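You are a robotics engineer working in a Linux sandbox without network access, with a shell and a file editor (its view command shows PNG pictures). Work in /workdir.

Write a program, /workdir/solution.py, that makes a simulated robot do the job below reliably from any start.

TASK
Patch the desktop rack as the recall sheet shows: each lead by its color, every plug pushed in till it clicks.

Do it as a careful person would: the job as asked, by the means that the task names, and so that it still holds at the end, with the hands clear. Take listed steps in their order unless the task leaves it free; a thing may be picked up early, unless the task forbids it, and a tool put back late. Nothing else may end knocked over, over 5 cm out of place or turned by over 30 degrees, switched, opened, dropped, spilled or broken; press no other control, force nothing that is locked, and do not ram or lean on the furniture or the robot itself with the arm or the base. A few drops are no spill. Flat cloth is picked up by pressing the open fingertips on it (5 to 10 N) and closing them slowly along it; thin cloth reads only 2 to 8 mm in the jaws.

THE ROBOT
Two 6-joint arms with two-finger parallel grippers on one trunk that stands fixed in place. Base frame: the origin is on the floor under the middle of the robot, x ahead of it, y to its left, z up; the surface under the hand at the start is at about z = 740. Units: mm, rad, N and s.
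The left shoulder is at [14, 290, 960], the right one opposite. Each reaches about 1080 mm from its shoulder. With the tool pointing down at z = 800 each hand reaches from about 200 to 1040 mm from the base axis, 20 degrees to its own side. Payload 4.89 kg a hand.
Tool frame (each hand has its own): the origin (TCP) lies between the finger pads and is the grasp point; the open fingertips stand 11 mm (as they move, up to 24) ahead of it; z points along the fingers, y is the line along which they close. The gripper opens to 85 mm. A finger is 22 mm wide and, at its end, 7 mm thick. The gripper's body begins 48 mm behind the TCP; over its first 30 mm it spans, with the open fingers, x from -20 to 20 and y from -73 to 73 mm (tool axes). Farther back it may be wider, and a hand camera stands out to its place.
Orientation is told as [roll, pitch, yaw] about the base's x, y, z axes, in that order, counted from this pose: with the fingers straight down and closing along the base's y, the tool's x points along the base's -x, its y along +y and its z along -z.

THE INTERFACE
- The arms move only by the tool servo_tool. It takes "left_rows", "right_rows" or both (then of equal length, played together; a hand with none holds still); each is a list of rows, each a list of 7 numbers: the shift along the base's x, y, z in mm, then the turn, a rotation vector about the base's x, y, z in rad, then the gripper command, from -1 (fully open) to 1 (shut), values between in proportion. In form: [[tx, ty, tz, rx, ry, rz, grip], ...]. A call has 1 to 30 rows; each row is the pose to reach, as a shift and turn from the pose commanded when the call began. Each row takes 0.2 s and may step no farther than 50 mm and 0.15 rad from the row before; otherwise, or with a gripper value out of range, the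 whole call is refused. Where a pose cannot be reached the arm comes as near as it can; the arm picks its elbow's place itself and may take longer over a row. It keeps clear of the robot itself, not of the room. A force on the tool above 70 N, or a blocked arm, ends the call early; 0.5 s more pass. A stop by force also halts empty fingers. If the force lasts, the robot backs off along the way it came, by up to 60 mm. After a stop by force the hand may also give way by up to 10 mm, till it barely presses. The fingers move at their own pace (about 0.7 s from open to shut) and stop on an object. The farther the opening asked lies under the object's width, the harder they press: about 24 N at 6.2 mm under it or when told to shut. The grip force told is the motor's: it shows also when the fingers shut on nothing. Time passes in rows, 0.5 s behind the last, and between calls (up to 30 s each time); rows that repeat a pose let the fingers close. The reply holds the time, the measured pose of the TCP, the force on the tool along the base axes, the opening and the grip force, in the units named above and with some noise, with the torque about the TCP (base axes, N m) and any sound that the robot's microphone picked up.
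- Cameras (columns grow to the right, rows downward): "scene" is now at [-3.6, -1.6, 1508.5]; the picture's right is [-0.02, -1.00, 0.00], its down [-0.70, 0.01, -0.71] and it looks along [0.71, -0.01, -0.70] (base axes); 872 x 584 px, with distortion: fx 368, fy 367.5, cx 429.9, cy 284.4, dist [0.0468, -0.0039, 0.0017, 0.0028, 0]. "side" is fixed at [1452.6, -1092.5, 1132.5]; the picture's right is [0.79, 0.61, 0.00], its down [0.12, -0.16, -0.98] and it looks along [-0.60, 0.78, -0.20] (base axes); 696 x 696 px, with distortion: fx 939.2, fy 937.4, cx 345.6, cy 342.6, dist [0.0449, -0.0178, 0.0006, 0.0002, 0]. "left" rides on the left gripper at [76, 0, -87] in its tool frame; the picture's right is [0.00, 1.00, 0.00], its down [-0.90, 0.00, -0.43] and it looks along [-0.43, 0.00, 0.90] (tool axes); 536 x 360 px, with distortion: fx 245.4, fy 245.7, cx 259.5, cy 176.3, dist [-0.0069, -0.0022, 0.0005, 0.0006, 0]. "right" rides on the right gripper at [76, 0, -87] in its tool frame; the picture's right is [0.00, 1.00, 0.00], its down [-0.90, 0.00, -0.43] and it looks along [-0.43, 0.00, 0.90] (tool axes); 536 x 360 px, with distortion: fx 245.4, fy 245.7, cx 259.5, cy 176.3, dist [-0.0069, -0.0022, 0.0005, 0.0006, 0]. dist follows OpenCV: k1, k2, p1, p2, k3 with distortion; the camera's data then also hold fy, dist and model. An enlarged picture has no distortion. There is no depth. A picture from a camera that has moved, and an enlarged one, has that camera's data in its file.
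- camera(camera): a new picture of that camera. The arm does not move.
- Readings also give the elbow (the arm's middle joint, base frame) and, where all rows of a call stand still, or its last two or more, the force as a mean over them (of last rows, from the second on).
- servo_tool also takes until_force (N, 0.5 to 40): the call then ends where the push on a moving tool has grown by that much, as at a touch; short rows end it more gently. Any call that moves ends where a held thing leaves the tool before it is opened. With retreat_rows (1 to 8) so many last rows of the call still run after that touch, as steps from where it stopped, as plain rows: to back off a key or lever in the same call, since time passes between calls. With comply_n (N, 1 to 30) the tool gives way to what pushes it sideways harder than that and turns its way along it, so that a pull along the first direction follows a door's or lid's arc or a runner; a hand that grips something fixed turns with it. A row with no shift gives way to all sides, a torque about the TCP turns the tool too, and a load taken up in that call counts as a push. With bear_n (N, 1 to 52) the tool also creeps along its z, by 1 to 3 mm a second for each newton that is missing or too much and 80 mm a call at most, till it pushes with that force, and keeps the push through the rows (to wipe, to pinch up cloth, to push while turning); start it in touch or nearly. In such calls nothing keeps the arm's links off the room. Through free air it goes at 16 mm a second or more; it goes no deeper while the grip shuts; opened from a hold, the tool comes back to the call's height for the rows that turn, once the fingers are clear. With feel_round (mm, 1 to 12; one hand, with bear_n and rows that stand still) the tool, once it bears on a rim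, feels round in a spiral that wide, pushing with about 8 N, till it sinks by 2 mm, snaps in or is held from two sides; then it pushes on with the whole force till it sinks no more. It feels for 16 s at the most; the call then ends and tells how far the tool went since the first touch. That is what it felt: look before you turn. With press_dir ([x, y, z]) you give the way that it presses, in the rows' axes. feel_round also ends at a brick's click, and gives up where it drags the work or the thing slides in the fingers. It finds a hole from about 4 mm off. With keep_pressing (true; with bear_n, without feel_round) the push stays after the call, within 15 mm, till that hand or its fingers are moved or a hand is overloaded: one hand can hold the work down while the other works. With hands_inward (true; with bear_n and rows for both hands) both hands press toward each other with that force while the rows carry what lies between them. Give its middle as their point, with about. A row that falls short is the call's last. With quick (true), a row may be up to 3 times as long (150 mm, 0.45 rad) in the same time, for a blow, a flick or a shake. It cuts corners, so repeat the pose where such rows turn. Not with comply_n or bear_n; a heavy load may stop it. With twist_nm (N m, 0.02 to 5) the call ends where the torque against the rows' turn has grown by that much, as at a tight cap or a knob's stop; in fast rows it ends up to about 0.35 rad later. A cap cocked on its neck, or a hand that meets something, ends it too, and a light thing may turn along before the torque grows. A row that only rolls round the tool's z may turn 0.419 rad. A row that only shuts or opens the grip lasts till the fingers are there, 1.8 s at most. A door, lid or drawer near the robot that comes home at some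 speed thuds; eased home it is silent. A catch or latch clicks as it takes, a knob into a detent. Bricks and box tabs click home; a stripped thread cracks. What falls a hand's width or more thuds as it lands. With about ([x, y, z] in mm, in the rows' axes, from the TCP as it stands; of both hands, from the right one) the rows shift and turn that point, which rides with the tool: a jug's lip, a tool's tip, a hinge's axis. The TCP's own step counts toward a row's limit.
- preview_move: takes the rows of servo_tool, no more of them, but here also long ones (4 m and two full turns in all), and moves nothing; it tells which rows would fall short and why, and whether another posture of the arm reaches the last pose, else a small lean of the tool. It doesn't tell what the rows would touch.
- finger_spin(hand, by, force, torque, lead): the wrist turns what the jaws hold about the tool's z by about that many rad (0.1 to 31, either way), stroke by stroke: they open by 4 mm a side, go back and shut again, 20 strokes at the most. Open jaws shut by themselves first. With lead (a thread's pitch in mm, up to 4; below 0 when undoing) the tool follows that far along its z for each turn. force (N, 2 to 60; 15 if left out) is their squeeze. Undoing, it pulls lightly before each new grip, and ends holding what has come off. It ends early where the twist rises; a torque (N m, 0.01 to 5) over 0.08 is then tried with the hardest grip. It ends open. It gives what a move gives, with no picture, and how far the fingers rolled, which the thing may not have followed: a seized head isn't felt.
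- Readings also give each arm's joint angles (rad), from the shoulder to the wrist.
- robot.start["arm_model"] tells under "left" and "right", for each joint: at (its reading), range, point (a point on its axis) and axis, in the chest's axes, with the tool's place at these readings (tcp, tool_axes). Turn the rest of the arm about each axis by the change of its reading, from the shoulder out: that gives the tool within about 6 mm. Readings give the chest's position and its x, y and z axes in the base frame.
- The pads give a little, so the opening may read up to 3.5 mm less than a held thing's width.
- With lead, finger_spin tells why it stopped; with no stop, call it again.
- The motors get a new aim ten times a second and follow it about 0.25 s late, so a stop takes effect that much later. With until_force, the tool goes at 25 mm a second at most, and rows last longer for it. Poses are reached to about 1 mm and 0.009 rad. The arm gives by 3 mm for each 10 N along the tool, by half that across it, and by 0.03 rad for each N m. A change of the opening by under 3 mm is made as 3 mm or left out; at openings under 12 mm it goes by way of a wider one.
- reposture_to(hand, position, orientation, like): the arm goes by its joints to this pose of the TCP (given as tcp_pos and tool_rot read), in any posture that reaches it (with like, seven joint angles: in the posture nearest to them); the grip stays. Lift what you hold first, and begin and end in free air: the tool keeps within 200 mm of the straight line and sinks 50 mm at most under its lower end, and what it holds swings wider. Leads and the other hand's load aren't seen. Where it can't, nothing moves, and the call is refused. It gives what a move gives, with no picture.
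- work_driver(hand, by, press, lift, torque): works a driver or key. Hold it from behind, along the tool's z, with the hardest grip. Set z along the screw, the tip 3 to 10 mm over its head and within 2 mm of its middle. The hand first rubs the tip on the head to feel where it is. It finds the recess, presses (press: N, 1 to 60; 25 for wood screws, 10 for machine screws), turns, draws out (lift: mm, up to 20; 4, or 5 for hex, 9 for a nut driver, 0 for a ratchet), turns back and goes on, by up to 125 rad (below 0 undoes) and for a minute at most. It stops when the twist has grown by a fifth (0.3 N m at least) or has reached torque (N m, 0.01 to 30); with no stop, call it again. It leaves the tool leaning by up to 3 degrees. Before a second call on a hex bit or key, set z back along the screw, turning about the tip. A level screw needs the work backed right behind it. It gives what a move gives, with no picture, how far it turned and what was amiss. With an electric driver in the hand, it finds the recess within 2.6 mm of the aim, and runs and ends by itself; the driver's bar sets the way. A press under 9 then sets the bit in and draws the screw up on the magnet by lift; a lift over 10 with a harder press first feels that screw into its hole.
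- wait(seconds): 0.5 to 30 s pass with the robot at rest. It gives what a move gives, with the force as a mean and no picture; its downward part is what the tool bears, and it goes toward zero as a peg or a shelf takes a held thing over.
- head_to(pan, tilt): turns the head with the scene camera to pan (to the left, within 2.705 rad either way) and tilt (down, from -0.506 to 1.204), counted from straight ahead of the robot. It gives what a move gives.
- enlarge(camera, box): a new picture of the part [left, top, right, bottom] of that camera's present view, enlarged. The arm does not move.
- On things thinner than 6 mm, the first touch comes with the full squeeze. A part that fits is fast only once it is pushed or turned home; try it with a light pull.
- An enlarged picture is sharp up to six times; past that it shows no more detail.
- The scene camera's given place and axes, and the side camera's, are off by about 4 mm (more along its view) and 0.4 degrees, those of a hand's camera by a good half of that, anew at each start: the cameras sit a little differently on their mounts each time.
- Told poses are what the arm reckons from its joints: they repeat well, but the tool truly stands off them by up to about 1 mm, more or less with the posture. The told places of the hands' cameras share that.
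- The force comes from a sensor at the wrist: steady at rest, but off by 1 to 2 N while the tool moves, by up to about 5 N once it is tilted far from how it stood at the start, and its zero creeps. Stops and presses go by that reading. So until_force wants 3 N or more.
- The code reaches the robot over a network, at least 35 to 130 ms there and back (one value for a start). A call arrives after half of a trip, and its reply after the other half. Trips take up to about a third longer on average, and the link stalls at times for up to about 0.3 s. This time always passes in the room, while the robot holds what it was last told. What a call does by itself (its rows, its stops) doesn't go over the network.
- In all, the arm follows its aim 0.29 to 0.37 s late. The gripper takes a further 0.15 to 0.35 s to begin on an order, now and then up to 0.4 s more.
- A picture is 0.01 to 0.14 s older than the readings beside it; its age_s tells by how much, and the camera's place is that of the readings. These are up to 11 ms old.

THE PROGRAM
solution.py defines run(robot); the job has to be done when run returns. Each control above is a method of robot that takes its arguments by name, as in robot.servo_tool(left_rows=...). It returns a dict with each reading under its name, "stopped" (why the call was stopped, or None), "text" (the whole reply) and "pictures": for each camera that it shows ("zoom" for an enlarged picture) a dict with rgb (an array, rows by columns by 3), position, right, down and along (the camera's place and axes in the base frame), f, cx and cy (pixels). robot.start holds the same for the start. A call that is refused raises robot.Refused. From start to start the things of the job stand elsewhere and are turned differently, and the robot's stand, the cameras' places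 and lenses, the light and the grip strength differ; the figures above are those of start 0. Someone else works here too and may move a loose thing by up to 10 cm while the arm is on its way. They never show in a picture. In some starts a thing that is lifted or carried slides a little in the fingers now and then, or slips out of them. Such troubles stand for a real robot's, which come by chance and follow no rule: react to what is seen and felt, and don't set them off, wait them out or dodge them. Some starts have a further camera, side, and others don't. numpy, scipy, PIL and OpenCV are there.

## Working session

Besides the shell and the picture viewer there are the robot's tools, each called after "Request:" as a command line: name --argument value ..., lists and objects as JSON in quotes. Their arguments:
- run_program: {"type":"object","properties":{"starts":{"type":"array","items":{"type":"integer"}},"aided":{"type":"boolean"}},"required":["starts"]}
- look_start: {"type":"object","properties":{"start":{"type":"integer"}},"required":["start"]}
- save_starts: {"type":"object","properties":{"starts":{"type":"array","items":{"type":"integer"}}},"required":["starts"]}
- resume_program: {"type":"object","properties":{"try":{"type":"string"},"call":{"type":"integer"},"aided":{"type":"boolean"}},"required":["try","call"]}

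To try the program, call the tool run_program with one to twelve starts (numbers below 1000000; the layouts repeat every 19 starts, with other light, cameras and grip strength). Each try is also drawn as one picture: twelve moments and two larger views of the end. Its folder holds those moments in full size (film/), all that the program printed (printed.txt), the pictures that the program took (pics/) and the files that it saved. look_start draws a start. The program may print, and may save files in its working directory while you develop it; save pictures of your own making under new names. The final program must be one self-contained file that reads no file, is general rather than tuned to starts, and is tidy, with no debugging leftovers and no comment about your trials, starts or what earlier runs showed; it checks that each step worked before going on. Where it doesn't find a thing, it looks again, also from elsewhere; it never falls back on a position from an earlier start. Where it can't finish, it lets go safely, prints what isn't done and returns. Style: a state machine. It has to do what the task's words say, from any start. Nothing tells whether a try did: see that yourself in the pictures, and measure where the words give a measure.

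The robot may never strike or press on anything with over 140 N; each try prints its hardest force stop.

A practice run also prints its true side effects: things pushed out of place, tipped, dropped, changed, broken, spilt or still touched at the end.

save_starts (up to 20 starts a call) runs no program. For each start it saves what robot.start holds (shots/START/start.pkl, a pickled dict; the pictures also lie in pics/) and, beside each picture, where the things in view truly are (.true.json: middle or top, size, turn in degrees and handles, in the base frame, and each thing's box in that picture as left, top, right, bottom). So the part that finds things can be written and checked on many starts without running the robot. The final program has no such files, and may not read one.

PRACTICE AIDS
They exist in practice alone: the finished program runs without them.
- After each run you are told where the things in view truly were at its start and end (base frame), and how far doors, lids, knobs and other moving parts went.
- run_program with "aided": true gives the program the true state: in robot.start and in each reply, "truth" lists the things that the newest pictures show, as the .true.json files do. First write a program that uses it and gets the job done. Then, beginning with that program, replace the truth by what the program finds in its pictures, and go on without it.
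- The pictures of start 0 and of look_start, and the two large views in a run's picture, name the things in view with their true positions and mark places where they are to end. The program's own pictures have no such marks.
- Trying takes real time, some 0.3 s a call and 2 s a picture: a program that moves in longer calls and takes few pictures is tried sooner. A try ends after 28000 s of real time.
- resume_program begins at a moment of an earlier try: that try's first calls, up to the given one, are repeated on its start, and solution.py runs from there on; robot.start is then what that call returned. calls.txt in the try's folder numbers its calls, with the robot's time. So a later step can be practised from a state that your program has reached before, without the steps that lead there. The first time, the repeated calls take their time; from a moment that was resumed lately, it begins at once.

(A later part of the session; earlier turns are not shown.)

```bash
cd /workdir && cat src/e_sight.py
```

```text
# ---------------------------------------------------------------- seeing the rack, the sheet and the trays

PANEL_COLOURS = np.array([[150, 45, 45], [45, 80, 150], [50, 115, 75], [55, 55, 62], [120, 100, 50]], float)
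LEAD_COLOURS = {"red": (170, 45, 45), "yellow": (190, 160, 45), "green": (45, 135, 70),
                "blue": (45, 85, 175), "white": (200, 200, 200)}


def tint(rgb):
    """A colour without its grey part."""
    root = np.sqrt(np.maximum(rgb, 0))
    return root - root.mean(axis=-1, keepdims=True)


def shade_free(rgb):
    """The tint as it would be in any brightness."""
    return tint(rgb) / (np.sqrt(np.maximum(rgb, 0)).mean(axis=-1, keepdims=True) + 0.5)


def hue(rgb):
    """The tint at a length of nearly 1, fading to 0 for grey."""
    colour = tint(rgb)
    return colour / (np.linalg.norm(colour, axis=-1, keepdims=True) + 0.7)


class Band:
    """The row of coloured panels that the rack's top and the sheet both bear.

    It lies in the x-y plane of `plane`, from `low` to `high` in x. `rim` is an edge beside it."""

    def __init__(self, plane, pitch, end, low, high, rim):
        self.plane = plane
        bounds = np.array([-end, -4 * pitch, -2 * pitch, 0, 2 * pitch, end])
        edges, points, weights = [rim], [], []
        for colour, a, b in zip(PANEL_COLOURS, bounds, bounds[1:]):
            inside = list(itertools.product(np.linspace(low + 5, high - 5, 4), (a + 6, b - 6)))
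            around = (list(itertools.product((low - 9, high + 9), (a + 8, b - 8)))
                      + list(itertools.product((low + 30, high - 30), (a - 7, b + 7))))
            points += [(x, y, 0) for x, y in inside + around]
            weights += [hue(colour)] * len(inside) + [-hue(colour)] * len(around)
            if np.ptp(colour) > 20:
                edges += [Outline.line([high, a + 4, 0], [high, b - 4, 0], 8, -tint(colour)),
                          Outline.line([low, b - 4, 0], [low, a + 4, 0], 8, -tint(colour))]
        tints = np.vstack([np.zeros(3), tint(PANEL_COLOURS), np.zeros(3)])
        edges += [Outline.line([low + 4, y, 0], [high - 2, y, 0], 30, a - b)
                  for a, b, y in zip(tints, tints[1:], bounds)]
        self.outline = Outline.joined(edges).out_of(plane)
        self.samples = plane.to_world(points)
        self.weights = 2 * np.array(weights) / np.sum(np.square(weights))

    def find(self, picture, xs, ys):
        """The frame on the desk that suits the picture's colours best, and how well (up to 1)."""
        hues = hue(cv2.GaussianBlur(picture.rgb, (0, 0), 1.0))
        best = (None, -1.0)
        for yaw, x in itertools.product(np.radians([-18, -12, -6, 0, 6, 12, 18]), xs):
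            pixels = picture.project(upright(x, 0, DESK_Z, yaw).to_world(self.samples) + ys[:, None, None] * Y)
            index = np.rint(np.clip(pixels, 0, picture.size - 1)).astype(int)
            scores = np.einsum("nkc,kc,nk->n", hues[index[..., 1], index[..., 0]], self.weights, picture.shows(pixels))
            if scores.max() > best[1]:
                best = (upright(x, ys[scores.argmax()], DESK_Z, yaw), scores.max())
        return best

    def fit(self, picture, frame, reaches):
        """The frame moved onto the picture's edges, and the share of them that fits."""
        frame = Pose(np.array([*frame.p[:2], DESK_Z]), frame.R)

        def moved(values):
            return Pose(frame.p + values[:3], turn(values[3] * Z) @ frame.R)

        values, share = fit_outline([picture], lambda values, eye: self.outline.out_of(moved(values)),
                                    [reaches[0], reaches[0], 0.4, reaches[0] / 150], reaches)
        return moved(values), share


RACK_BAND = Band(Pose(RACK_TOP * Z, np.eye(3)), 35.0, 174.5, -53.6, 51.6,
                 Outline.line([53.7, -176, 0], [53.7, 176, 0], 80, BRIGHTER))
SHEET_BAND = Band(Pose(np.zeros(3), turn(SHEET_SLOPE * Y)), 41.1, 202.7, -263.5, -174.0,
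                  Outline.line([-SHEET_LENGTH, 200, 0], [-SHEET_LENGTH, -200, 0], 20, -BRIGHTER))
SHEET_DOTS = SHEET_BAND.plane.to_world([(-193.5, 41.1 * (k - 4.5), 0) for k in range(10)])


def read_wiring(picture, sheet):
    """The two jacks of each colour, from the dots in which the drawn leads end; None if unclear."""
    face = sheet.carrying(SHEET_BAND.plane)
    spot = np.array([(x, y, 0) for x in (-2.5, 0, 2.5) for y in (-2.5, 0, 2.5)]) @ face.R.T
    pixels = picture.project(sheet.to_world(SHEET_DOTS)[:, None] + spot)
    if not picture.shows(pixels).all():
        return None
    blank, _ = picture.flatten(face, np.arange(-170.0, -70.0, 4), np.arange(-200.0, 200.0, 4))
    paper = np.median(blank, axis=(0, 1))
    dots = shade_free(200 * np.median(picture.colours(pixels), axis=1) / paper)
    paints = shade_free(np.array(list(LEAD_COLOURS.values()), float))
    names = np.linalg.norm(dots[:, None] - 0.8 * paints, axis=2).argmin(axis=1)
    wiring = {colour: np.flatnonzero(names == k).tolist() for k, colour in enumerate(LEAD_COLOURS)}
    return wiring if all(len(jacks) == 2 for jacks in wiring.values()) else None


def find_tray(picture, rack, side):
    """The tray beside that end of the rack, as the frame of its front corner next to the rack; None if unclear."""
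    xs, ys = np.arange(0.0, 270.0), side * np.arange(130.0, 400.0)

    def edge(wood):
        """Across the rows: how clearly, and at which, a strip of wood is followed by a broad stretch of grey."""
        level = np.ma.filled(wood.mean(axis=1), 0.5)
        steps = [level[k - 8:k].mean() - (level[k:k + 5].mean() + level[k:k + 40].mean()) / 2 for k in range(8, 140)]
        return max(steps), 8 + int(np.argmax(steps))

    best = (0.0, None)
    for yaw in np.radians(np.arange(-8.0, 8.1, 0.5)):
        frame = Pose(rack.to_world((RIM_TOP - DESK_Z) * Z), turn(yaw * Z) @ rack.R)
        rgb, seen = picture.flatten(frame, xs, ys)
        warmth = (rgb[..., 0] - rgb[..., 2]) / (rgb[..., 0] + rgb[..., 2] + 10)
        wood = np.ma.array(np.clip((warmth - np.median(warmth[40:140, 130:230]) - 0.03) / 0.1, 0, 1), mask=~seen)
        (inner, column), (front, row) = edge(wood[:160].T), edge(wood[::-1, 120:])
        if min(inner, front) > 0.4 and inner + front > best[0]:
            best = (inner + front, Pose(frame.to_world([xs[-1 - row], ys[column], 0]), frame.R * [1, side, 1]))
            best[1].score = inner, front  #D
    return best[1]


def fit_tray(picture, tray):
    """The tray moved onto those of its edges that the picture shows."""
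    wood = np.array([1.0, 0.2, -1.2]) * np.linalg.det(tray.R)
    rims = Outline.joined([Outline.line([-RIM_LENGTH, 0, 0], [-10, 0, 0], 80, wood),
                           Outline.line([0, 10, 0], [0, RIM_LENGTH, 0], 80, wood)])

    def moved(values):
        return Pose(tray.to_world([*values[:2], 0]), turn(values[2] * Z) @ tray.R)

    values, share = fit_outline([picture], lambda values, eye: rims.out_of(moved(values)), [3, 3, 0.008], (6, 3, 1.5))
    D('tray', values, share)  #D
    return moved(values) if share > 0.5 else tray


# ---------------------------------------------------------------- seeing the plugs

LYING_Z = DESK_Z + 11.3


def paint_map(rgb, colour):
    """A map that stands about 1 higher on that lead's paint than round it."""
    seen = shade_free(rgb)
    if colour == "white":
        return 3.0 * np.log(rgb.min(axis=-1) + 10) - 2.0 * np.linalg.norm(seen, axis=-1)
    paint = shade_free(np.array(LEAD_COLOURS[colour], float))
    along = seen @ unit(paint)
    aside = np.linalg.norm(seen - along[..., None] * unit(paint), axis=-1)
    return np.maximum(along - aside, 0) / np.linalg.norm(paint) / 0.7


def spot_plugs(picture, colour, centre, span):
    """Likely plugs of that colour within `span` of a place, the likeliest first."""
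    steps = np.arange(-span - 40.0, span + 40.0)
    rgb, seen = picture.flatten(Pose(np.array([*centre[:2], LYING_Z + 1]), np.eye(3)), steps, steps)
    rgb = cv2.GaussianBlur(rgb, (0, 0), 0.8)
    paint, light = paint_map(rgb, colour).astype(np.float32), rgb.max(axis=-1)
    thick, wide = (cv2.morphologyEx(paint, cv2.MORPH_OPEN, cv2.getStructuringElement(cv2.MORPH_ELLIPSE, (k, k)))
                   for k in (7, 21))
    blobs = cv2.erode(((thick - wide > 0.2) & seen).astype(np.uint8), np.ones((3, 3), np.uint8))
    middles = 2 * np.argwhere(blobs[40:-40:2, 40:-40:2]) + 40
    barrel = list(itertools.product((-12, -6, 0, 6, 12), (-3.5, 0, 3.5)))
    left, right = (list(itertools.product((-14, -7, 0, 7, 14), (side * 10, side * 17))) for side in (-1, 1))
    relief, neck = [(19.5, 0), (21.5, 0), (23.5, 0)], [(22, -7), (22, 7), (31, 0)]
    found = []
    for yaw in np.radians(np.arange(0, 360, 6)):
        def ranked(image, spots):
            index = np.rint(middles[:, None] + spots @ turn(yaw * Z)[:2, :2].T).astype(int)
            return np.sort(image[index[..., 0], index[..., 1]], axis=1)

        beside = [ranked(paint, left)[:, 3], ranked(paint, right)[:, 3], ranked(paint, left + right)[:, 13]]
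        contrast = ranked(paint, barrel)[:, 2] - np.max(beside, axis=0)
        bright = np.minimum(ranked(light, barrel)[:, 7], 1.5 * ranked(light, neck)[:, 0])
        dark = 1 - ranked(light, relief)[:, :2].mean(axis=1) / (bright + 1)
        scores = np.tanh(1.5 * np.maximum(contrast, 0)) * dark * ranked(seen, barrel + relief)[:, 0]
        found += [(scores[k], yaw, *middles[k]) for k in np.flatnonzero(scores > 0.12)]
    plugs = []
    for score, yaw, row, column in sorted(found, reverse=True):
        axis = turn(yaw * Z) @ X
        middle = np.array([centre[0] + steps[row], centre[1] + steps[column], LYING_Z])
        if all(np.linalg.norm(plug.at(16.0) - middle) > 14 for plug in plugs):
            plugs.append(Plug(middle - 16 * axis, axis))
            plugs[-1].score = score  #D
    return plugs


def plug_outline(plug, eye, colour, with_pin):
    """The plug's edges as seen from the eye."""
    paint = np.array(LEAD_COLOURS[colour], float)
    up = -plug.frame(eye - plug.p).R[:, 2]
    side = np.cross(plug.axis, up)
    height, ahead = (eye - plug.p) @ up, (eye - plug.p) @ plug.axis

    def flanks(a, b, radii, count, change):
        lift = (radii[0] + (radii[1] - radii[0]) * (ahead - a) / (b - a)) / height
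        rims = [np.outer(radii, lift * up + k * np.sqrt(max(1 - lift ** 2, 0)) * side) for k in (1, -1)]
        ends = plug.at(np.array([a, b]))
        return [Outline.line(*(ends + rims[0]), count, change), Outline.line(*(ends + rims[1])[::-1], count, change)]

    def arc(along, radius, degrees, change):
        cos, sin = np.cos(np.radians(degrees))[:, None], np.sin(np.radians(degrees))[:, None]
        return [Outline(plug.at(along) + radius * (cos * up + sin * side), np.sign(cos) * (sin * up - cos * side),
                        np.tile(change, (len(degrees), 1)))]

    fan = np.linspace(-45, 45, 6)
    parts = (flanks(2, 27, (BARREL_R, BARREL_R), 16, -tint(paint)) + flanks(37, 41, (3.35, 2.9), 4, BRIGHTER)
             + arc(BARREL, 4.5, fan, -np.sqrt(paint)) + arc(PLUG_REAR, 2.9, fan, np.sqrt(paint))
             + arc(-PIN, 1.6, fan + 180 * (ahead < -PIN), ANY_CHANGE)
             + arc(0, PIN_R if ahead < 0 else 5.6, fan, tint(paint))
             + arc(0, 5.6, np.array([-135, -122, -110, 110, 122, 135]), tint(paint)))
    return Outline.joined(parts + (flanks(-26, -5, (PIN_R, PIN_R), 12, ANY_CHANGE) if with_pin else []))


def fit_plug(pictures, colour, guess, up, spread, reaches):
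    """The plug that suits the pictures' edges, and the share of them that fits.

    `spread` tells how far off the guess may be: along, sideways, in height, in yaw and in pitch."""
    frame = guess.frame(up)

    def moved(values):
        return Plug(frame.to_world(values[:3]), unit(guess.axis + frame.R[:, 1:] @ values[3:]))

    values = None
    for with_pin, stage in ((False, reaches), (True, (0.6, 0.4))):
        values, share = fit_outline(pictures, lambda v, eye: plug_outline(moved(v), eye, colour, with_pin),
                                    spread, stage, values)
    return moved(values), share


def gap_at(picture, desk, jack, colour):
    """How far a plug of that colour stands out of the jack; None if none is made out there."""
    home, gaps = desk.jack(jack), np.arange(-3.0, 26.0, 0.5)

    def sampled(spots):
        points = [home.at(gaps + along) + up * Z + across * desk.rack.R[:, 1] for along, up, across in spots]
        pixels = picture.project(np.array(points))
        return picture.colours(pixels), picture.shows(pixels).all(axis=0)

    barrel, barrel_seen = sampled([(along, 5, across) for along in (25, 28, 31) for across in (-2, 2)])
    relief, relief_seen = sampled([(along, 3, 0) for along in (36, 38, 40)])
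    cable, _ = sampled([(43.5, 2, 0)])
    bright = np.minimum(np.sort(barrel.max(axis=2), axis=0)[0], cable[0].max(axis=1))
    dark = (1 - relief.max(axis=(0, 2)) / (bright + 1)) * barrel_seen * relief_seen
    best = dark > max(0.3, 0.85 * dark.max())
    if not best.any():
        return None
    paints = shade_free(np.array(list(LEAD_COLOURS.values()), float))
    seen = shade_free(np.median(barrel[:, dark.argmax()], axis=0))
    if list(LEAD_COLOURS)[np.linalg.norm(paints - seen, axis=1).argmin()] != colour:
        return None
    return float(np.median(gaps[best]))


def finger_outline(width):
    """The edges of the two fingers' faces toward the camera, in the tool frame."""
    tip, parts = fingertip_z(width) - 1.5, []
    for side in (-1, 1):
        def line(y0, z0, y1, z1, count, sign):
            ends = [(FINGER_HALF, side * (width / 2 + y), tip - z) for y, z in ((y0, z0), (y1, z1))]
            return Outline.line(*ends, count, sign * side * BRIGHTER)

        parts += [line(7, 2, 7, 10, 8, -1), line(7, 17, 7, 32, 8, 1), line(1.9, 4, 1.9, 32, 14, -1),
                  line(2.5, 0, 6.4, 0, 8, -1), line(2.5, 34.3, 6.4, 34.3, 8, -1)]
    return Outline.joined(parts)
```

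```bash
cd /workdir && cat src/f_plan.py
```

```text
# ---------------------------------------------------------------- choosing grips

READY_GAP = 34.5
LOOK_HEIGHT = 56.0
CLEARANCE = 7.5
PIN_GRIP, REAR_GRIP = -15.0, 46.0
PRESS_X = 29.0


@dataclass
class Grip:
    """How a hand takes a plug: where it comes to lie in the tool, and the hand's roll about it."""
    hand: Hand
    held: Plug
    roll: float
    cost: float

    @property
    def along(self):
        """Where on the plug's axis the middle of the fingers is."""
        return -self.held.p[0] / self.held.axis[0]

    @property
    def depth(self):
        """How far the fingertips reach past the plug's axis, at their best corner."""
        return fingertip_z(2 * BARREL_R) - self.held.at(self.along)[2] + 6 * abs(self.held.axis[2])

    @property
    def thickness(self):
        return 2 * (BARREL_R if 0 < self.along < PLUG_REAR else PIN_R)

    @property
    def opening(self):
        return round(2 * (BARREL_R if self.along > 0 else PIN_R) + CLEARANCE)

    def pose(self, plug):
        return holding_pose(plug, self.held, self.roll)

    def away(self, plug):
        """The way by which the hand comes and leaves, square to the plug."""
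        back = -self.pose(plug).R[:, 2]
        return unit(back - (back @ plug.axis) * plug.axis)


def held_at(along, tilt, depth, flipped=False):
    """A plug gripped `along` its axis and `depth` above the fingertips; the hand tilts toward its tip."""
    axis = turn(tilt * Y) @ -X
    if flipped:
        axis = axis * [-1, 1, 1]
    return Plug((fingertip_z(2 * BARREL_R) - depth) * Z - along * axis, axis)


def strain(hand, desk, pose, width):
    """0 for a pose with room and reach to spare, more as they get scarce, infinite without them."""
    reach, twist, spheres, radii = hand.arm.posture(pose)
    shares = [(reach - hand.arm.SPARE_REACH) / 25, (hand.arm.MAX_TWIST - abs(twist)) / 0.2]
    if min(shares) >= 0:
        points = pose.to_world(gripper_points(round(width)))
        shares += [(desk.rack_distance(points).min() - 1) / 5, (desk.seated_distance(points) - 1) / 4,
                   (desk.sheet_distance(points).min() - 10) / 20,
                   ((desk.sheet_distance(spheres) - radii).min() - 8) / 25]
    return np.inf if min(shares) < 0 else 2 * sum(max(0.0, 1 - share) ** 2 for share in shares)


def cheapest(options):
    return min((option for option in options if option and option.cost < np.inf),
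               key=lambda option: option.cost, default=None)


def insertion(hand, desk, held, jack, first_gap=READY_GAP, last_gap=0.0):
    """The best roll for pushing a plug held like this into the jack, or None."""
    def rolled(roll):
        ready, home = (holding_pose(desk.jack(jack, gap), held, roll) for gap in (first_gap, last_gap))
        cost = (roll / 0.45) ** 2 + strain(hand, desk, ready, 13)
        return Grip(hand, held, roll, cost if cost == np.inf else cost + strain(hand, desk, home, 20))

    return cheapest(rolled(-hand.side * roll) for roll in np.radians([0, 8, 15, 21, 27, 33, 39]))


def pick_up(hand, desk, plug, along, tilt, flipped=False):
    """The best roll for taking a lying plug at that place and tilt, or None.

    Next to a tray's rim the hand may stand a little aside."""
    def rolled(roll, aside):
        depth = BARREL_R - 0.5 - 9 * abs(np.sin(tilt)) - 15 * abs(np.sin(roll))
        held = held_at(along, tilt, depth, flipped)
        grip = Grip(hand, Plug(held.p + aside * Y, held.axis), roll, 0.0)
        pose = grip.pose(plug)
        on_rim = np.clip(1 - desk.rim_distance(pose.to_world(footprint(grip.opening))) / 1.5, 0, 2)
        grip.cost = ((tilt / 0.25) ** 2 + (roll / 0.14) ** 2 + abs(aside) / 4 + 4 * on_rim ** 2 + 5 * failures
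                     + strain(hand, desk, pose, grip.opening))
        return grip

    middle = plug.at(along)
    failures = sum(np.linalg.norm((middle - place)[:2]) < 8 for place in desk.failed_grips)
    asides = (0, -1.8, 1.8) if desk.rim_distance(middle[None]) < 24 else (0,)
    return cheapest(rolled(roll, aside) for roll in np.radians([0, 5, -5, 9, -9, 12, -12, 15, -15, 18, -18])
                    for aside in asides)


BARREL_GRIPS = list(itertools.product((18.0, 22.0, 25.0, 28.0, 31.0), np.radians([0, 5, 9, 13, 16])))


def rear_cost(along):
    return ((along - 22) / 9) ** 2


def direct_grip(hand, desk, plug, jack):
    """The best grip with which this hand both takes the plug and pushes it in, or None."""
    options = []
    for along, tilt in BARREL_GRIPS:
        push = insertion(hand, desk, held_at(along, tilt, 4.5), jack)
        grip = push and pick_up(hand, desk, plug, along, tilt)
        if grip:
            grip.cost += push.cost + rear_cost(along)
            options.append(grip)
    return cheapest(options)


def taking_over(hand, desk, jack):
    """The best grip for pushing into the jack, for a hand that is handed the plug, or None."""
    options = []
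    for along, tilt in BARREL_GRIPS:
        push = insertion(hand, desk, held_at(along, tilt, 6.5), jack)
        if push:
            push.cost += rear_cost(along) + (tilt / 0.3) ** 2
            options.append(push)
    return cheapest(options)


def from_behind(hands, desk, jack):
    """The best grip behind the barrel, where the fingers cannot slide, on a plug that stands in the jack; or None."""
    options = []
    for hand, tilt in itertools.product(hands.values(), np.radians([0, 7, 14, 20, 26])):
        push = insertion(hand, desk, held_at(REAR_GRIP, tilt, 6.5), jack, first_gap=18.0)
        if push:
            push.cost += (tilt / 0.3) ** 2
            options.append(push)
    return cheapest(options)


@dataclass
class Press:
    """The pose in which a hand's shut fingers rest on the rack's top."""
    pose: Pose
    cost: float


def holding_down(grip, desk, jack):
    """How the other hand best holds the rack down while this grip pushes into the jack, or None."""
    hand, options = grip.hand.partner, []
    pushing = [Body(grip.hand, grip.pose(desk.jack(jack, gap)).shifted(up * Z), 20)
               for gap, up in ((0, 0), (READY_GAP, 0), (10, 40))]
    places = np.unique(np.clip(JACK_Y[jack] + hand.side * np.arange(110.0, 260.0, 30), -166, 166))
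    for y, roll, tilt in itertools.product(places, np.radians([0, 12, 24, 34]), np.radians([0, 12, 24])):
        R = desk.rack.R @ turn(-hand.side * roll * X) @ turn(-tilt * Y) @ DOWN
        pose = Pose(desk.rack.to_world([PRESS_X, y, RACK_TOP]) - fingertip_z(0) * R[:, 2], R)
        cost = abs(y - JACK_Y[jack]) / 100 + (roll / 0.4) ** 2 + (tilt / 0.3) ** 2
        options.append(Press(pose, cost + strain(hand, desk, pose.shifted(15 * Z), 0)))
    best = None
    for option in sorted(options, key=lambda option: option.cost):
        if option.cost < (best.cost if best else np.inf):
            apart = min(Body(hand, option.pose, 0).distance(body) for body in pushing)
            option.cost += 4 * max(0, 1 - (apart - 15) / 35) ** 2 if apart > 15 else np.inf
            best = cheapest([best, option])
    return best


@dataclass
class Meeting:
    """Where one hand, holding the pin, hands the plug to the other."""
    plug: Plug
    giver: Grip
    taker: Grip
    cost: float


def meeting(giver, taker, desk, jack):
    """The best place in front of the rack for a hand-over between these grips, or None."""
    options = []
    for y, gap, roll in itertools.product(np.arange(-180.0, 181.0, 30), (40.0, 25.0), np.radians([40, 52])):
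        plug = Plug(desk.rack.to_world([RACK_FRONT + gap, y, JACK_HEIGHT + 70]), desk.rack.R[:, 0])
        grips = [Grip(grip.hand, grip.held, -grip.hand.side * roll, 0.0) for grip in (giver, taker)]
        cost = sum(strain(grip.hand, desk, grip.pose(plug), 26) for grip in grips)
        options.append(Meeting(plug, *grips, cost + ((y - JACK_Y[jack]) / 200) ** 2 + (40 - gap) / 40 + roll / 4))
    return cheapest(options)


@dataclass
class Plan:
    """The first grip on a lying plug, and the other hand's grip if it is to be handed over."""
    first: Grip
    second: Grip
    cost: float


def plan_for(hands, desk, plug, jack):
    """The best way to bring a lying plug into its jack, or None."""
    options = []
    for hand in hands.values():
        grip = direct_grip(hand, desk, plug, jack)
        options.append(grip and Plan(grip, None, grip.cost))
    if cheapest(options) is None or cheapest(options).cost > 4:
        for hand in hands.values():
            first = cheapest(pick_up(hand, desk, plug, PIN_GRIP, tilt) for tilt in np.radians([0, 6, 12, 18, 24, 30]))
            second = first and taking_over(hand.partner, desk, jack)
            place = second and meeting(first, second, desk, jack)
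            options.append(place and Plan(first, second, first.cost + second.cost + place.cost + 3))
    return cheapest(options)


def any_grip(hands, desk, plug):
    """The best grip for merely moving a lying plug, or None."""
    return cheapest(pick_up(hand, desk, plug, along, tilt, flipped) for hand, along, tilt, flipped in itertools.product(
        hands.values(), (12.0, 22.0, 30.0, PIN_GRIP), np.radians([0, 10, -10, 20, -20, 28, -28, 36, -36]),
        (False, True)))


def resting_place(hands, hand, desk, jack):
    """Where to lay the held plug down so that it can be taken well, or None."""
    now = hand.held.out_of(hand.pose)
    here, heading = desk.rack.to_local(now.p), np.arctan2(now.axis[1], now.axis[0])
    options = []
    for x, y, yaw in itertools.product((-20, 40, 100, 130), np.arange(-340.0, 341.0, 40),
                                       np.radians([0, 45, -45, 90, -90])):
        plug = Plug(desk.rack.to_world([x, y, LYING_Z - DESK_Z]), turn(yaw * Z) @ X)
        way = np.hypot(x - here[0], y - here[1])
        spine = plug.at(np.arange(-PIN, PLUG_REAR, 10.0))
        if way < 220 and desk.rack_distance(spine).min() > 15 and desk.rim_distance(spine) > 22:
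            outward = max(0, abs(y - JACK_Y[jack]) - abs(here[1] - JACK_Y[jack]))
            cost = way / 100 + outward / 30 + abs(yaw) + abs(np.sin((yaw - heading) / 2))
            options.append((cost + strain(hand, desk, holding_pose(plug, hand.held, 0.0), 22), plug))
    for cost, plug in sorted(options, key=lambda option: option[0])[:12]:
        if cost < np.inf and plan_for(hands, desk, plug, jack):
            return plug
    return None
```

```bash
cd /workdir && sed -n 1,330p src/g_job.py
```

```text
# ---------------------------------------------------------------- the job

HIGH = 1130.0
LOOKOUTS = [("right", 740, -40), ("left", 740, 200), ("right", 740, -220), ("left", 620, 40), ("right", 840, -40)]
HOLD_DOWN = 30.0
MAX_ATTEMPTS = 7
MAX_SETBACKS = 25


class State(Enum):
    FIND_RACK = auto()
    READ_SHEET = auto()
    FIND_LEADS = auto()
    CHOOSE = auto()
    FIND_PLUG = auto()
    PICK = auto()
    HAND_OVER = auto()
    LAY_DOWN = auto()
    AIM = auto()
    STEADY = auto()
    INSERT = auto()
    ADVANCE = auto()
    PUSH = auto()
    REGRIP = auto()
    VERIFY = auto()
    RECOVER = auto()
    FINISH = auto()
    DONE = auto()


class Job:
    """The state machine: each state is the method of its name, which returns the next state."""

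    def __init__(self, robot):
        self.link = Link(robot)
        self.hands = {name: Hand(self.link, name) for name in HANDS}
        self.hands["left"].partner, self.hands["right"].partner = self.hands["right"], self.hands["left"]
        self.desk = Desk()
        self.wiring = None
        self.last_seen = {}
        self.phantoms = []
        self.order = []
        self.clicked = set()
        self.attempts = np.zeros(len(JACK_Y), int)
        self.setbacks = self.misses = self.clicks_before = 0
        self.colour = self.jack = self.plug = self.plan = self.grip = None
        self.pressing = self.free = None

    def run(self, state=State.FIND_RACK):
        while state is not State.DONE:
            SNAP(self, state)  #D
            try:
                state = getattr(self, state.name.lower())()
            except (Setback, self.link.robot.Refused) as trouble:
                print(f"{state.name}: {trouble}")
                self.setbacks += 1
                state = State.DONE if state is State.FINISH or self.setbacks > MAX_SETBACKS + 2 else State.RECOVER

    # ------------------------------------------------------------ getting to know the desk

    def find_rack(self):
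        for hand in self.hands.values():
            self.park(hand)
        for name, x, y in LOOKOUTS:
            hand = self.hands[name]
            hand.follow([within_reach(hand, Pose(np.array([x, y, HIGH]), DOWN))], step=45.0)
            picture = hand.look()
            rack, match = RACK_BAND.find(picture, np.arange(450.0, 1050.0, 8), np.arange(-350.0, 350.0, 6))
            rack, share = RACK_BAND.fit(picture, rack, (12, 6, 3, 1.5))
            D('rack', RK(rack), match, share)  #D
            whole = picture.shows(picture.project(rack.to_world(RACK_BAND.samples))).mean() > 0.9
            if whole and match > 0.3 and share > 0.5:
                self.desk.rack = rack
                return State.CHOOSE if self.order else State.READ_SHEET
            self.park(hand)
        print("The rack is not to be found.")
        return State.FINISH

    def read_sheet(self):
        rack = self.desk.rack
        for hand, pose in self.sheet_views():
            self.park(hand.partner)
            hand.follow([pose], step=45.0)
            picture = hand.look()
            sheet, match = SHEET_BAND.find(picture, rack.p[0] + np.arange(-260.0, -40.0, 6),
                                           rack.p[1] + np.arange(-150.0, 150.0, 6))
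            if match > 0.4:
                picture = hand.look(sheet.to_world(SHEET_BAND.outline.points))
                sheet, share = SHEET_BAND.fit(picture, sheet, (12, 6, 3, 1.5))
                self.wiring = read_wiring(picture, sheet) if share > 0.5 else None
                D('sheet', RK(sheet), match, share, self.wiring)  #D
            if self.wiring:
                self.desk.sheet = sheet
                return State.FIND_LEADS
        print("The recall sheet cannot be read.")
        return State.FINISH

    def sheet_views(self):
        """Poses above the sheet's top from which a camera, tilted back, sees its face; the best first."""
        expected = self.desk.rack.shifted(-85 * self.desk.rack.R[:, 0])
        dots = expected.to_world(SHEET_DOTS * [1, 1.2, 1])
        normal = expected.carrying(SHEET_BAND.plane).R[:, 2]
        views = []
        for hand, ahead in itertools.product(self.hands.values(), (120, 80, 40, 0, -40)):
            options = []
            for aside, back, roll in itertools.product((0, 70, 140, 210), (0.0, 0.2, 0.4), (0.0, 0.3)):
                place = np.array([expected.p[0] + ahead, expected.p[1] + hand.side * aside, 1085.0])
                pose = Pose(place, turn(-hand.side * roll * X) @ turn(back * Y) @ DOWN)
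                lens = hand.view_from(pose)
                pixels, rays = lens.project(dots), lens.camera.p - dots
                if (hand.arm.posture(pose)[0] > 15 and np.all(pixels > 25)
                        and np.all(pixels < [lens.size[0] - 25, lens.size[1] / 2])):
                    options.append(((rays @ normal / np.linalg.norm(rays, axis=1) ** 2).min(), hand, pose))
            views += sorted(options, key=lambda view: -view[0])[:1]
        return [view[1:] for view in sorted(views, key=lambda view: -view[0])[:5]]

    def find_leads(self):
        """Look beside both ends of the rack. Leads nearer to it go first, so that none is dragged over another."""
        rack = self.desk.rack
        for hand in sorted(self.hands.values(), key=lambda hand: -hand.pose.p[0]):
            place = rack.to_world([20, hand.side * 310, 0])
            _, picture = self.overlook(place)
            picture.cover(self.desk.rack_corners())
            tray = find_tray(picture, self.desk.rack, hand.side)
            self.desk.trays += [tray] if tray else []
            D('tray', tray and (rack.to_local(tray.p), tray.score))  #D
            for colour in LEAD_COLOURS:
                plugs = self.plugs_in(picture, colour, place)
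                if len(plugs) > len(self.last_seen.get(colour, [])):
                    self.last_seen[colour] = plugs
        sides = {colour: rack.to_local(plugs[0].p)[1] for colour, plugs in self.last_seen.items()}
        for colour in sorted(self.wiring, key=lambda colour: abs(sides.get(colour, np.inf))):
            jacks = sorted(self.wiring[colour], key=lambda jack: abs(JACK_Y[jack] - sides.get(colour, 0)))
            self.order += [(colour, jack) for jack in jacks]
        D('order', self.order, RK(self.desk.rack))  #D
        return State.CHOOSE

    # ------------------------------------------------------------ one plug after the other

    def choose(self):
        for self.colour, self.jack in self.order:
            if self.jack not in self.clicked and self.attempts[self.jack] < MAX_ATTEMPTS:
                self.attempts[self.jack] += 1
                self.misses = 0
                return State.REGRIP if self.jack in self.desk.seated else State.FIND_PLUG
        return State.VERIFY

    def find_plug(self):
        """Look where the plug should be, then all round the rack. What has proved false before comes last."""
        rack = self.desk.rack
        before_jack = self.desk.jack(self.jack, 60).p
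        places = [rack.to_world([x, y, 0]) for x, y in ((70, -290), (70, 290), (130, -120), (130, 120), (110, 0),
                                                         (140, -330), (140, 330), (0, -420), (0, 420))]
        seen = [plug.p for plug in self.last_seen.get(self.colour, [])]
        places.sort(key=lambda place: np.linalg.norm(place - (seen or [before_jack])[0]))
        doubtful = []
        for place in [0.7 * place + 0.3 * before_jack for place in seen[:1]] + places:
            plugs = self.plugs_in(self.overlook(place)[1], self.colour, place)
            for plug in plugs:
                plan = self.make_plan(plug)
                doubts = sum(np.linalg.norm(plug.p - phantom) < 20 for phantom in self.phantoms)
                if plan and not doubts:
                    self.last_seen[self.colour] = [plug] + [other for other in plugs if other is not plug]
                    self.plug, self.plan = plug, plan
                    return State.PICK
                doubtful += [(doubts, plug, plan)] if plan else []
        if not doubtful:
            raise Setback(f"no loose {self.colour} plug is to be seen where a hand can take it")
        _, self.plug, self.plan = min(doubtful, key=lambda option: option[0])
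        return State.PICK

    def make_plan(self, plug):
        """How to bring the plug into its jack, or else just to a better place; None if no hand can take it."""
        plan = plan_for(self.hands, self.desk, plug, self.jack)
        if plan is None or plan.first.cost > 9:
            grip = any_grip(self.hands, self.desk, plug)
            if grip and (plan is None or grip.cost + 6 < plan.first.cost):
                plan = Plan(grip, None, np.inf)
        D('plan', PL(plug), *[(g.hand.name, HL(g.held), round(np.degrees(g.roll)), round(float(g.cost), 1)) for g in (plan.first, plan.second) if g] if plan else [], plan and plan.cost)  #D
        return plan

    def pick(self):
        for _ in range(3):
            earlier = self.plan.first
            self.plug = self.look_closely(earlier, self.plug)
            self.plan = self.make_plan(self.plug)
            if self.plan is None:
                raise Setback(f"no hand can take the {self.colour} plug where it lies")
            grip = self.plan.first
            if grip.hand is earlier.hand and grip.held.axis[0] * earlier.held.axis[0] > 0:
                break
        hand, pose, away = grip.hand, grip.pose(self.plug), grip.away(self.plug)
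        self.park(hand.partner)
        hand.open_to(grip.opening)
        travel(hand, self.desk, pose.shifted(13 * away), step=12.0)
        hand.settle(pose.shifted(13 * away), within=0.6)
        free = hand.rest()
        touched = hand.shift(-15.5 * away, step=1.3, until_force=4.0)
        D('down', bool(touched), (hand.pose.p - pose.p), 'tips z', hand.pose.to_world(footprint(20))[:, 2].min(), 'rim', self.desk.rim_distance(hand.pose.to_world(footprint(grip.opening))))  #D
        if touched:
            hand.ease(free)
            hand.shift(0.4 * away)
        self.desk.failed_grips.append(self.plug.at(grip.along))
        self.close_on(grip, self.plug)
        self.desk.failed_grips.pop()
        self.carry_through(hand, [hand.pose.shifted(28 * away)])
        self.last_seen[self.colour] = self.last_seen[self.colour][1:] or [self.plug]
        if self.plan.cost == np.inf:
            return State.LAY_DOWN
        return State.HAND_OVER if self.plan.second else State.AIM

    def look_closely(self, grip, plug):
        """The lying plug, seen anew from just above it."""
        hand = grip.hand
        self.park(hand.partner)
        end = plug.at(38.0 if grip.held.axis[0] < 0 else -26.0)
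        pose = grip.pose(plug)
        over = (end - pose.p) @ plug.axis * plug.axis + 42 * grip.away(plug)
        hand.open_to(grip.opening + 8)
        travel(hand, self.desk, within_reach(hand, pose.shifted(over)))
        picture = hand.look(np.vstack([plug.at(np.array([-42, 54])) + 20 * side for side in (X, -X, Y, -Y)]))
        plugs = self.plugs_in(picture, self.colour, plug.at(16.0), span=22, enough=0.58)
        self.desk.trays = [fit_tray(picture, tray) for tray in self.desk.trays]
        if not plugs:
            self.phantoms.append(plug.p)
            raise Setback(f"the {self.colour} plug is not where it was seen")
        return min(plugs, key=lambda found: np.linalg.norm(found.p - plug.p))

    def close_on(self, grip, plug):
        hand = grip.hand
        hand.grasp()
        D('closed', hand.width, hand.link.readings[hand.name + '_grasp_force'])  #D
        if not grip.thickness - 0.7 < hand.width < grip.opening - CLEARANCE + 2:
            hand.open_to(grip.opening)
            hand.shift(30 * grip.away(plug))
            raise Setback("the jaws did not close on the plug")
        held = plug.into(hand.pose)
        hand.held, self.grip = Plug(held.p * [1, 0, 1], unit(held.axis * [1, 0, 1])), grip

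    def hand_over(self):
        giver, taker = self.grip.hand, self.plan.second.hand
        place = meeting(self.grip, self.plan.second, self.desk, self.jack)
        self.carry(giver, place.giver.pose(place.plug))
        grip, plug = place.taker, giver.held.out_of(giver.pose)
        taker.open_to(grip.opening + 8)
        travel(taker, self.desk, within_reach(taker, grip.pose(plug).shifted(45 * grip.away(plug) + 8 * plug.axis)))
        picture = taker.look(plug.at(np.array([-25, 65])))
        giver.cover_in(picture)
        plug, share = fit_plug([picture], self.colour, plug, grip.away(plug), (2, 2, 0.7, 0.05, 0.02), (6, 3, 1.5))
        D('offered', PL(plug), HL(plug.into(giver.pose)), 'was', HL(giver.held), share)  #D
        if share < 0.5:
            raise Setback("the offered plug is not made out")
        pose, away = grip.pose(plug), grip.away(plug)
        taker.follow([pose.shifted(16 * away)], step=12.0)
        taker.settle(pose.shifted(16 * away), within=0.6)
        if taker.shift(-16 * away, step=3.0, until_force=5.0):
            taker.shift(40 * away)
            raise Setback("the taking hand met something")
        taker.settle(pose, within=0.6)
        self.close_on(grip, plug)
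        self.let_go(giver, place.giver.away(plug), 20.0)
        self.park(giver)
        return State.AIM

    def lay_down(self):
        self.put_down(self.grip.hand)
        return State.CHOOSE

    def aim(self):
        """From above the jack, measure the rack and the held plug with the same camera."""
        hand = self.grip.hand
        for _ in range(2):
            grip = insertion(hand, self.desk, hand.held, self.jack, last_gap=12.0) or self.grip
            ready = grip.pose(self.desk.jack(self.jack, READY_GAP + 2))
            self.carry(hand, within_reach(hand, ready.shifted(LOOK_HEIGHT * Z)))
            before = self.desk.jack(self.jack).p
            self.track_rack(hand.look())
            self.measure_held(hand)
            if np.linalg.norm(self.desk.jack(self.jack).p - before) < 6:
                break
        self.grip = (insertion(hand, self.desk, hand.held, self.jack)
                     or insertion(hand, self.desk, hand.held, self.jack, last_gap=12.0))
        if self.grip is None or self.grip.depth < 1.0:
            self.grip = grip
            return State.LAY_DOWN
        D('insertion roll', np.degrees(self.grip.roll), self.grip.cost)  #D
        return State.STEADY

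    def measure_held(self, hand):
        guess, up = hand.held.out_of(hand.pose), -hand.pose.R[:, 2]
        picture = hand.look(guess.at(np.array([-PIN - 10, PLUG_REAR + 8])), bare=True)
        best, most = None, 0.0
        for slide, pitch in itertools.product((0, -6, 6, -12, 12), (0, -0.2, 0.2)):
            swing = turn(pitch * hand.pose.R[:, 1])
            start = Plug(guess.at(20.0) + (slide - 20) * swing @ guess.axis, swing @ guess.axis)
            plug, share = fit_plug([picture], self.colour, start, up, (3, 0.5, 1.5, 0.015, 0.04), (4, 2, 1))
            if share > most:
                best, most = plug, share
            if most > 0.72:
                break
        D('held', HL(best.into(hand.pose)), 'was', HL(hand.held), most)  #D
        if most < 0.55:
            raise Setback("the plug in the hand is not made out")
        hand.held = best.into(hand.pose)

    def steady(self):
        """Hold the rack down with the other hand, as it slides more easily than a plug goes home."""
        hand, press = self.grip.hand.partner, holding_down(self.grip, self.desk, self.jack)
        if press is None:
            raise Setback("the other hand cannot hold the rack")
        hand.open_to(0.0)
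        travel(hand, self.desk, press.pose.shifted(14 * Z), step=40.0)
        free, self.pressing, self.clicks_before = hand.force, hand, self.link.clicks
        hand.play([hand.pose] * 12, bear_n=HOLD_DOWN, press_dir=[0, 0, -1], keep_pressing=True)
        D('press', self.desk.rack.to_local(press.pose.p), 'at', hand.pose.p - press.pose.p, hand.force - free, press.cost)  #D
        if (hand.force - free)[2] < HOLD_DOWN / 2 or abs(hand.pose.p[2] - press.pose.p[2]) > 6:
            raise Setback("the other hand does not bear on the rack")
        return State.PUSH if self.jack in self.desk.seated else State.INSERT

    def insert(self):
        """Bring the pin into the mouth of the jack, feeling round for it if it meets the rim."""
        hand, out = self.grip.hand, self.desk.rack.R[:, 0]
        ready, tip = self.grip.pose(self.desk.jack(self.jack, READY_GAP)).shifted(-0.7 * Z), hand.held.at(-PIN)
        self.aimed = ready  #D
        ready = ready.shifted(TEST_OFFSET(self))  #D
        self.carry_through(hand, [ready.shifted(25 * Z + out), ready])
        hand.settle(ready, tip)
        self.free = hand.rest()
        hand.shift(-13.5 * out, step=1.5, until_force=8.0)
        D('probe', *STATUS(self))  #D
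```

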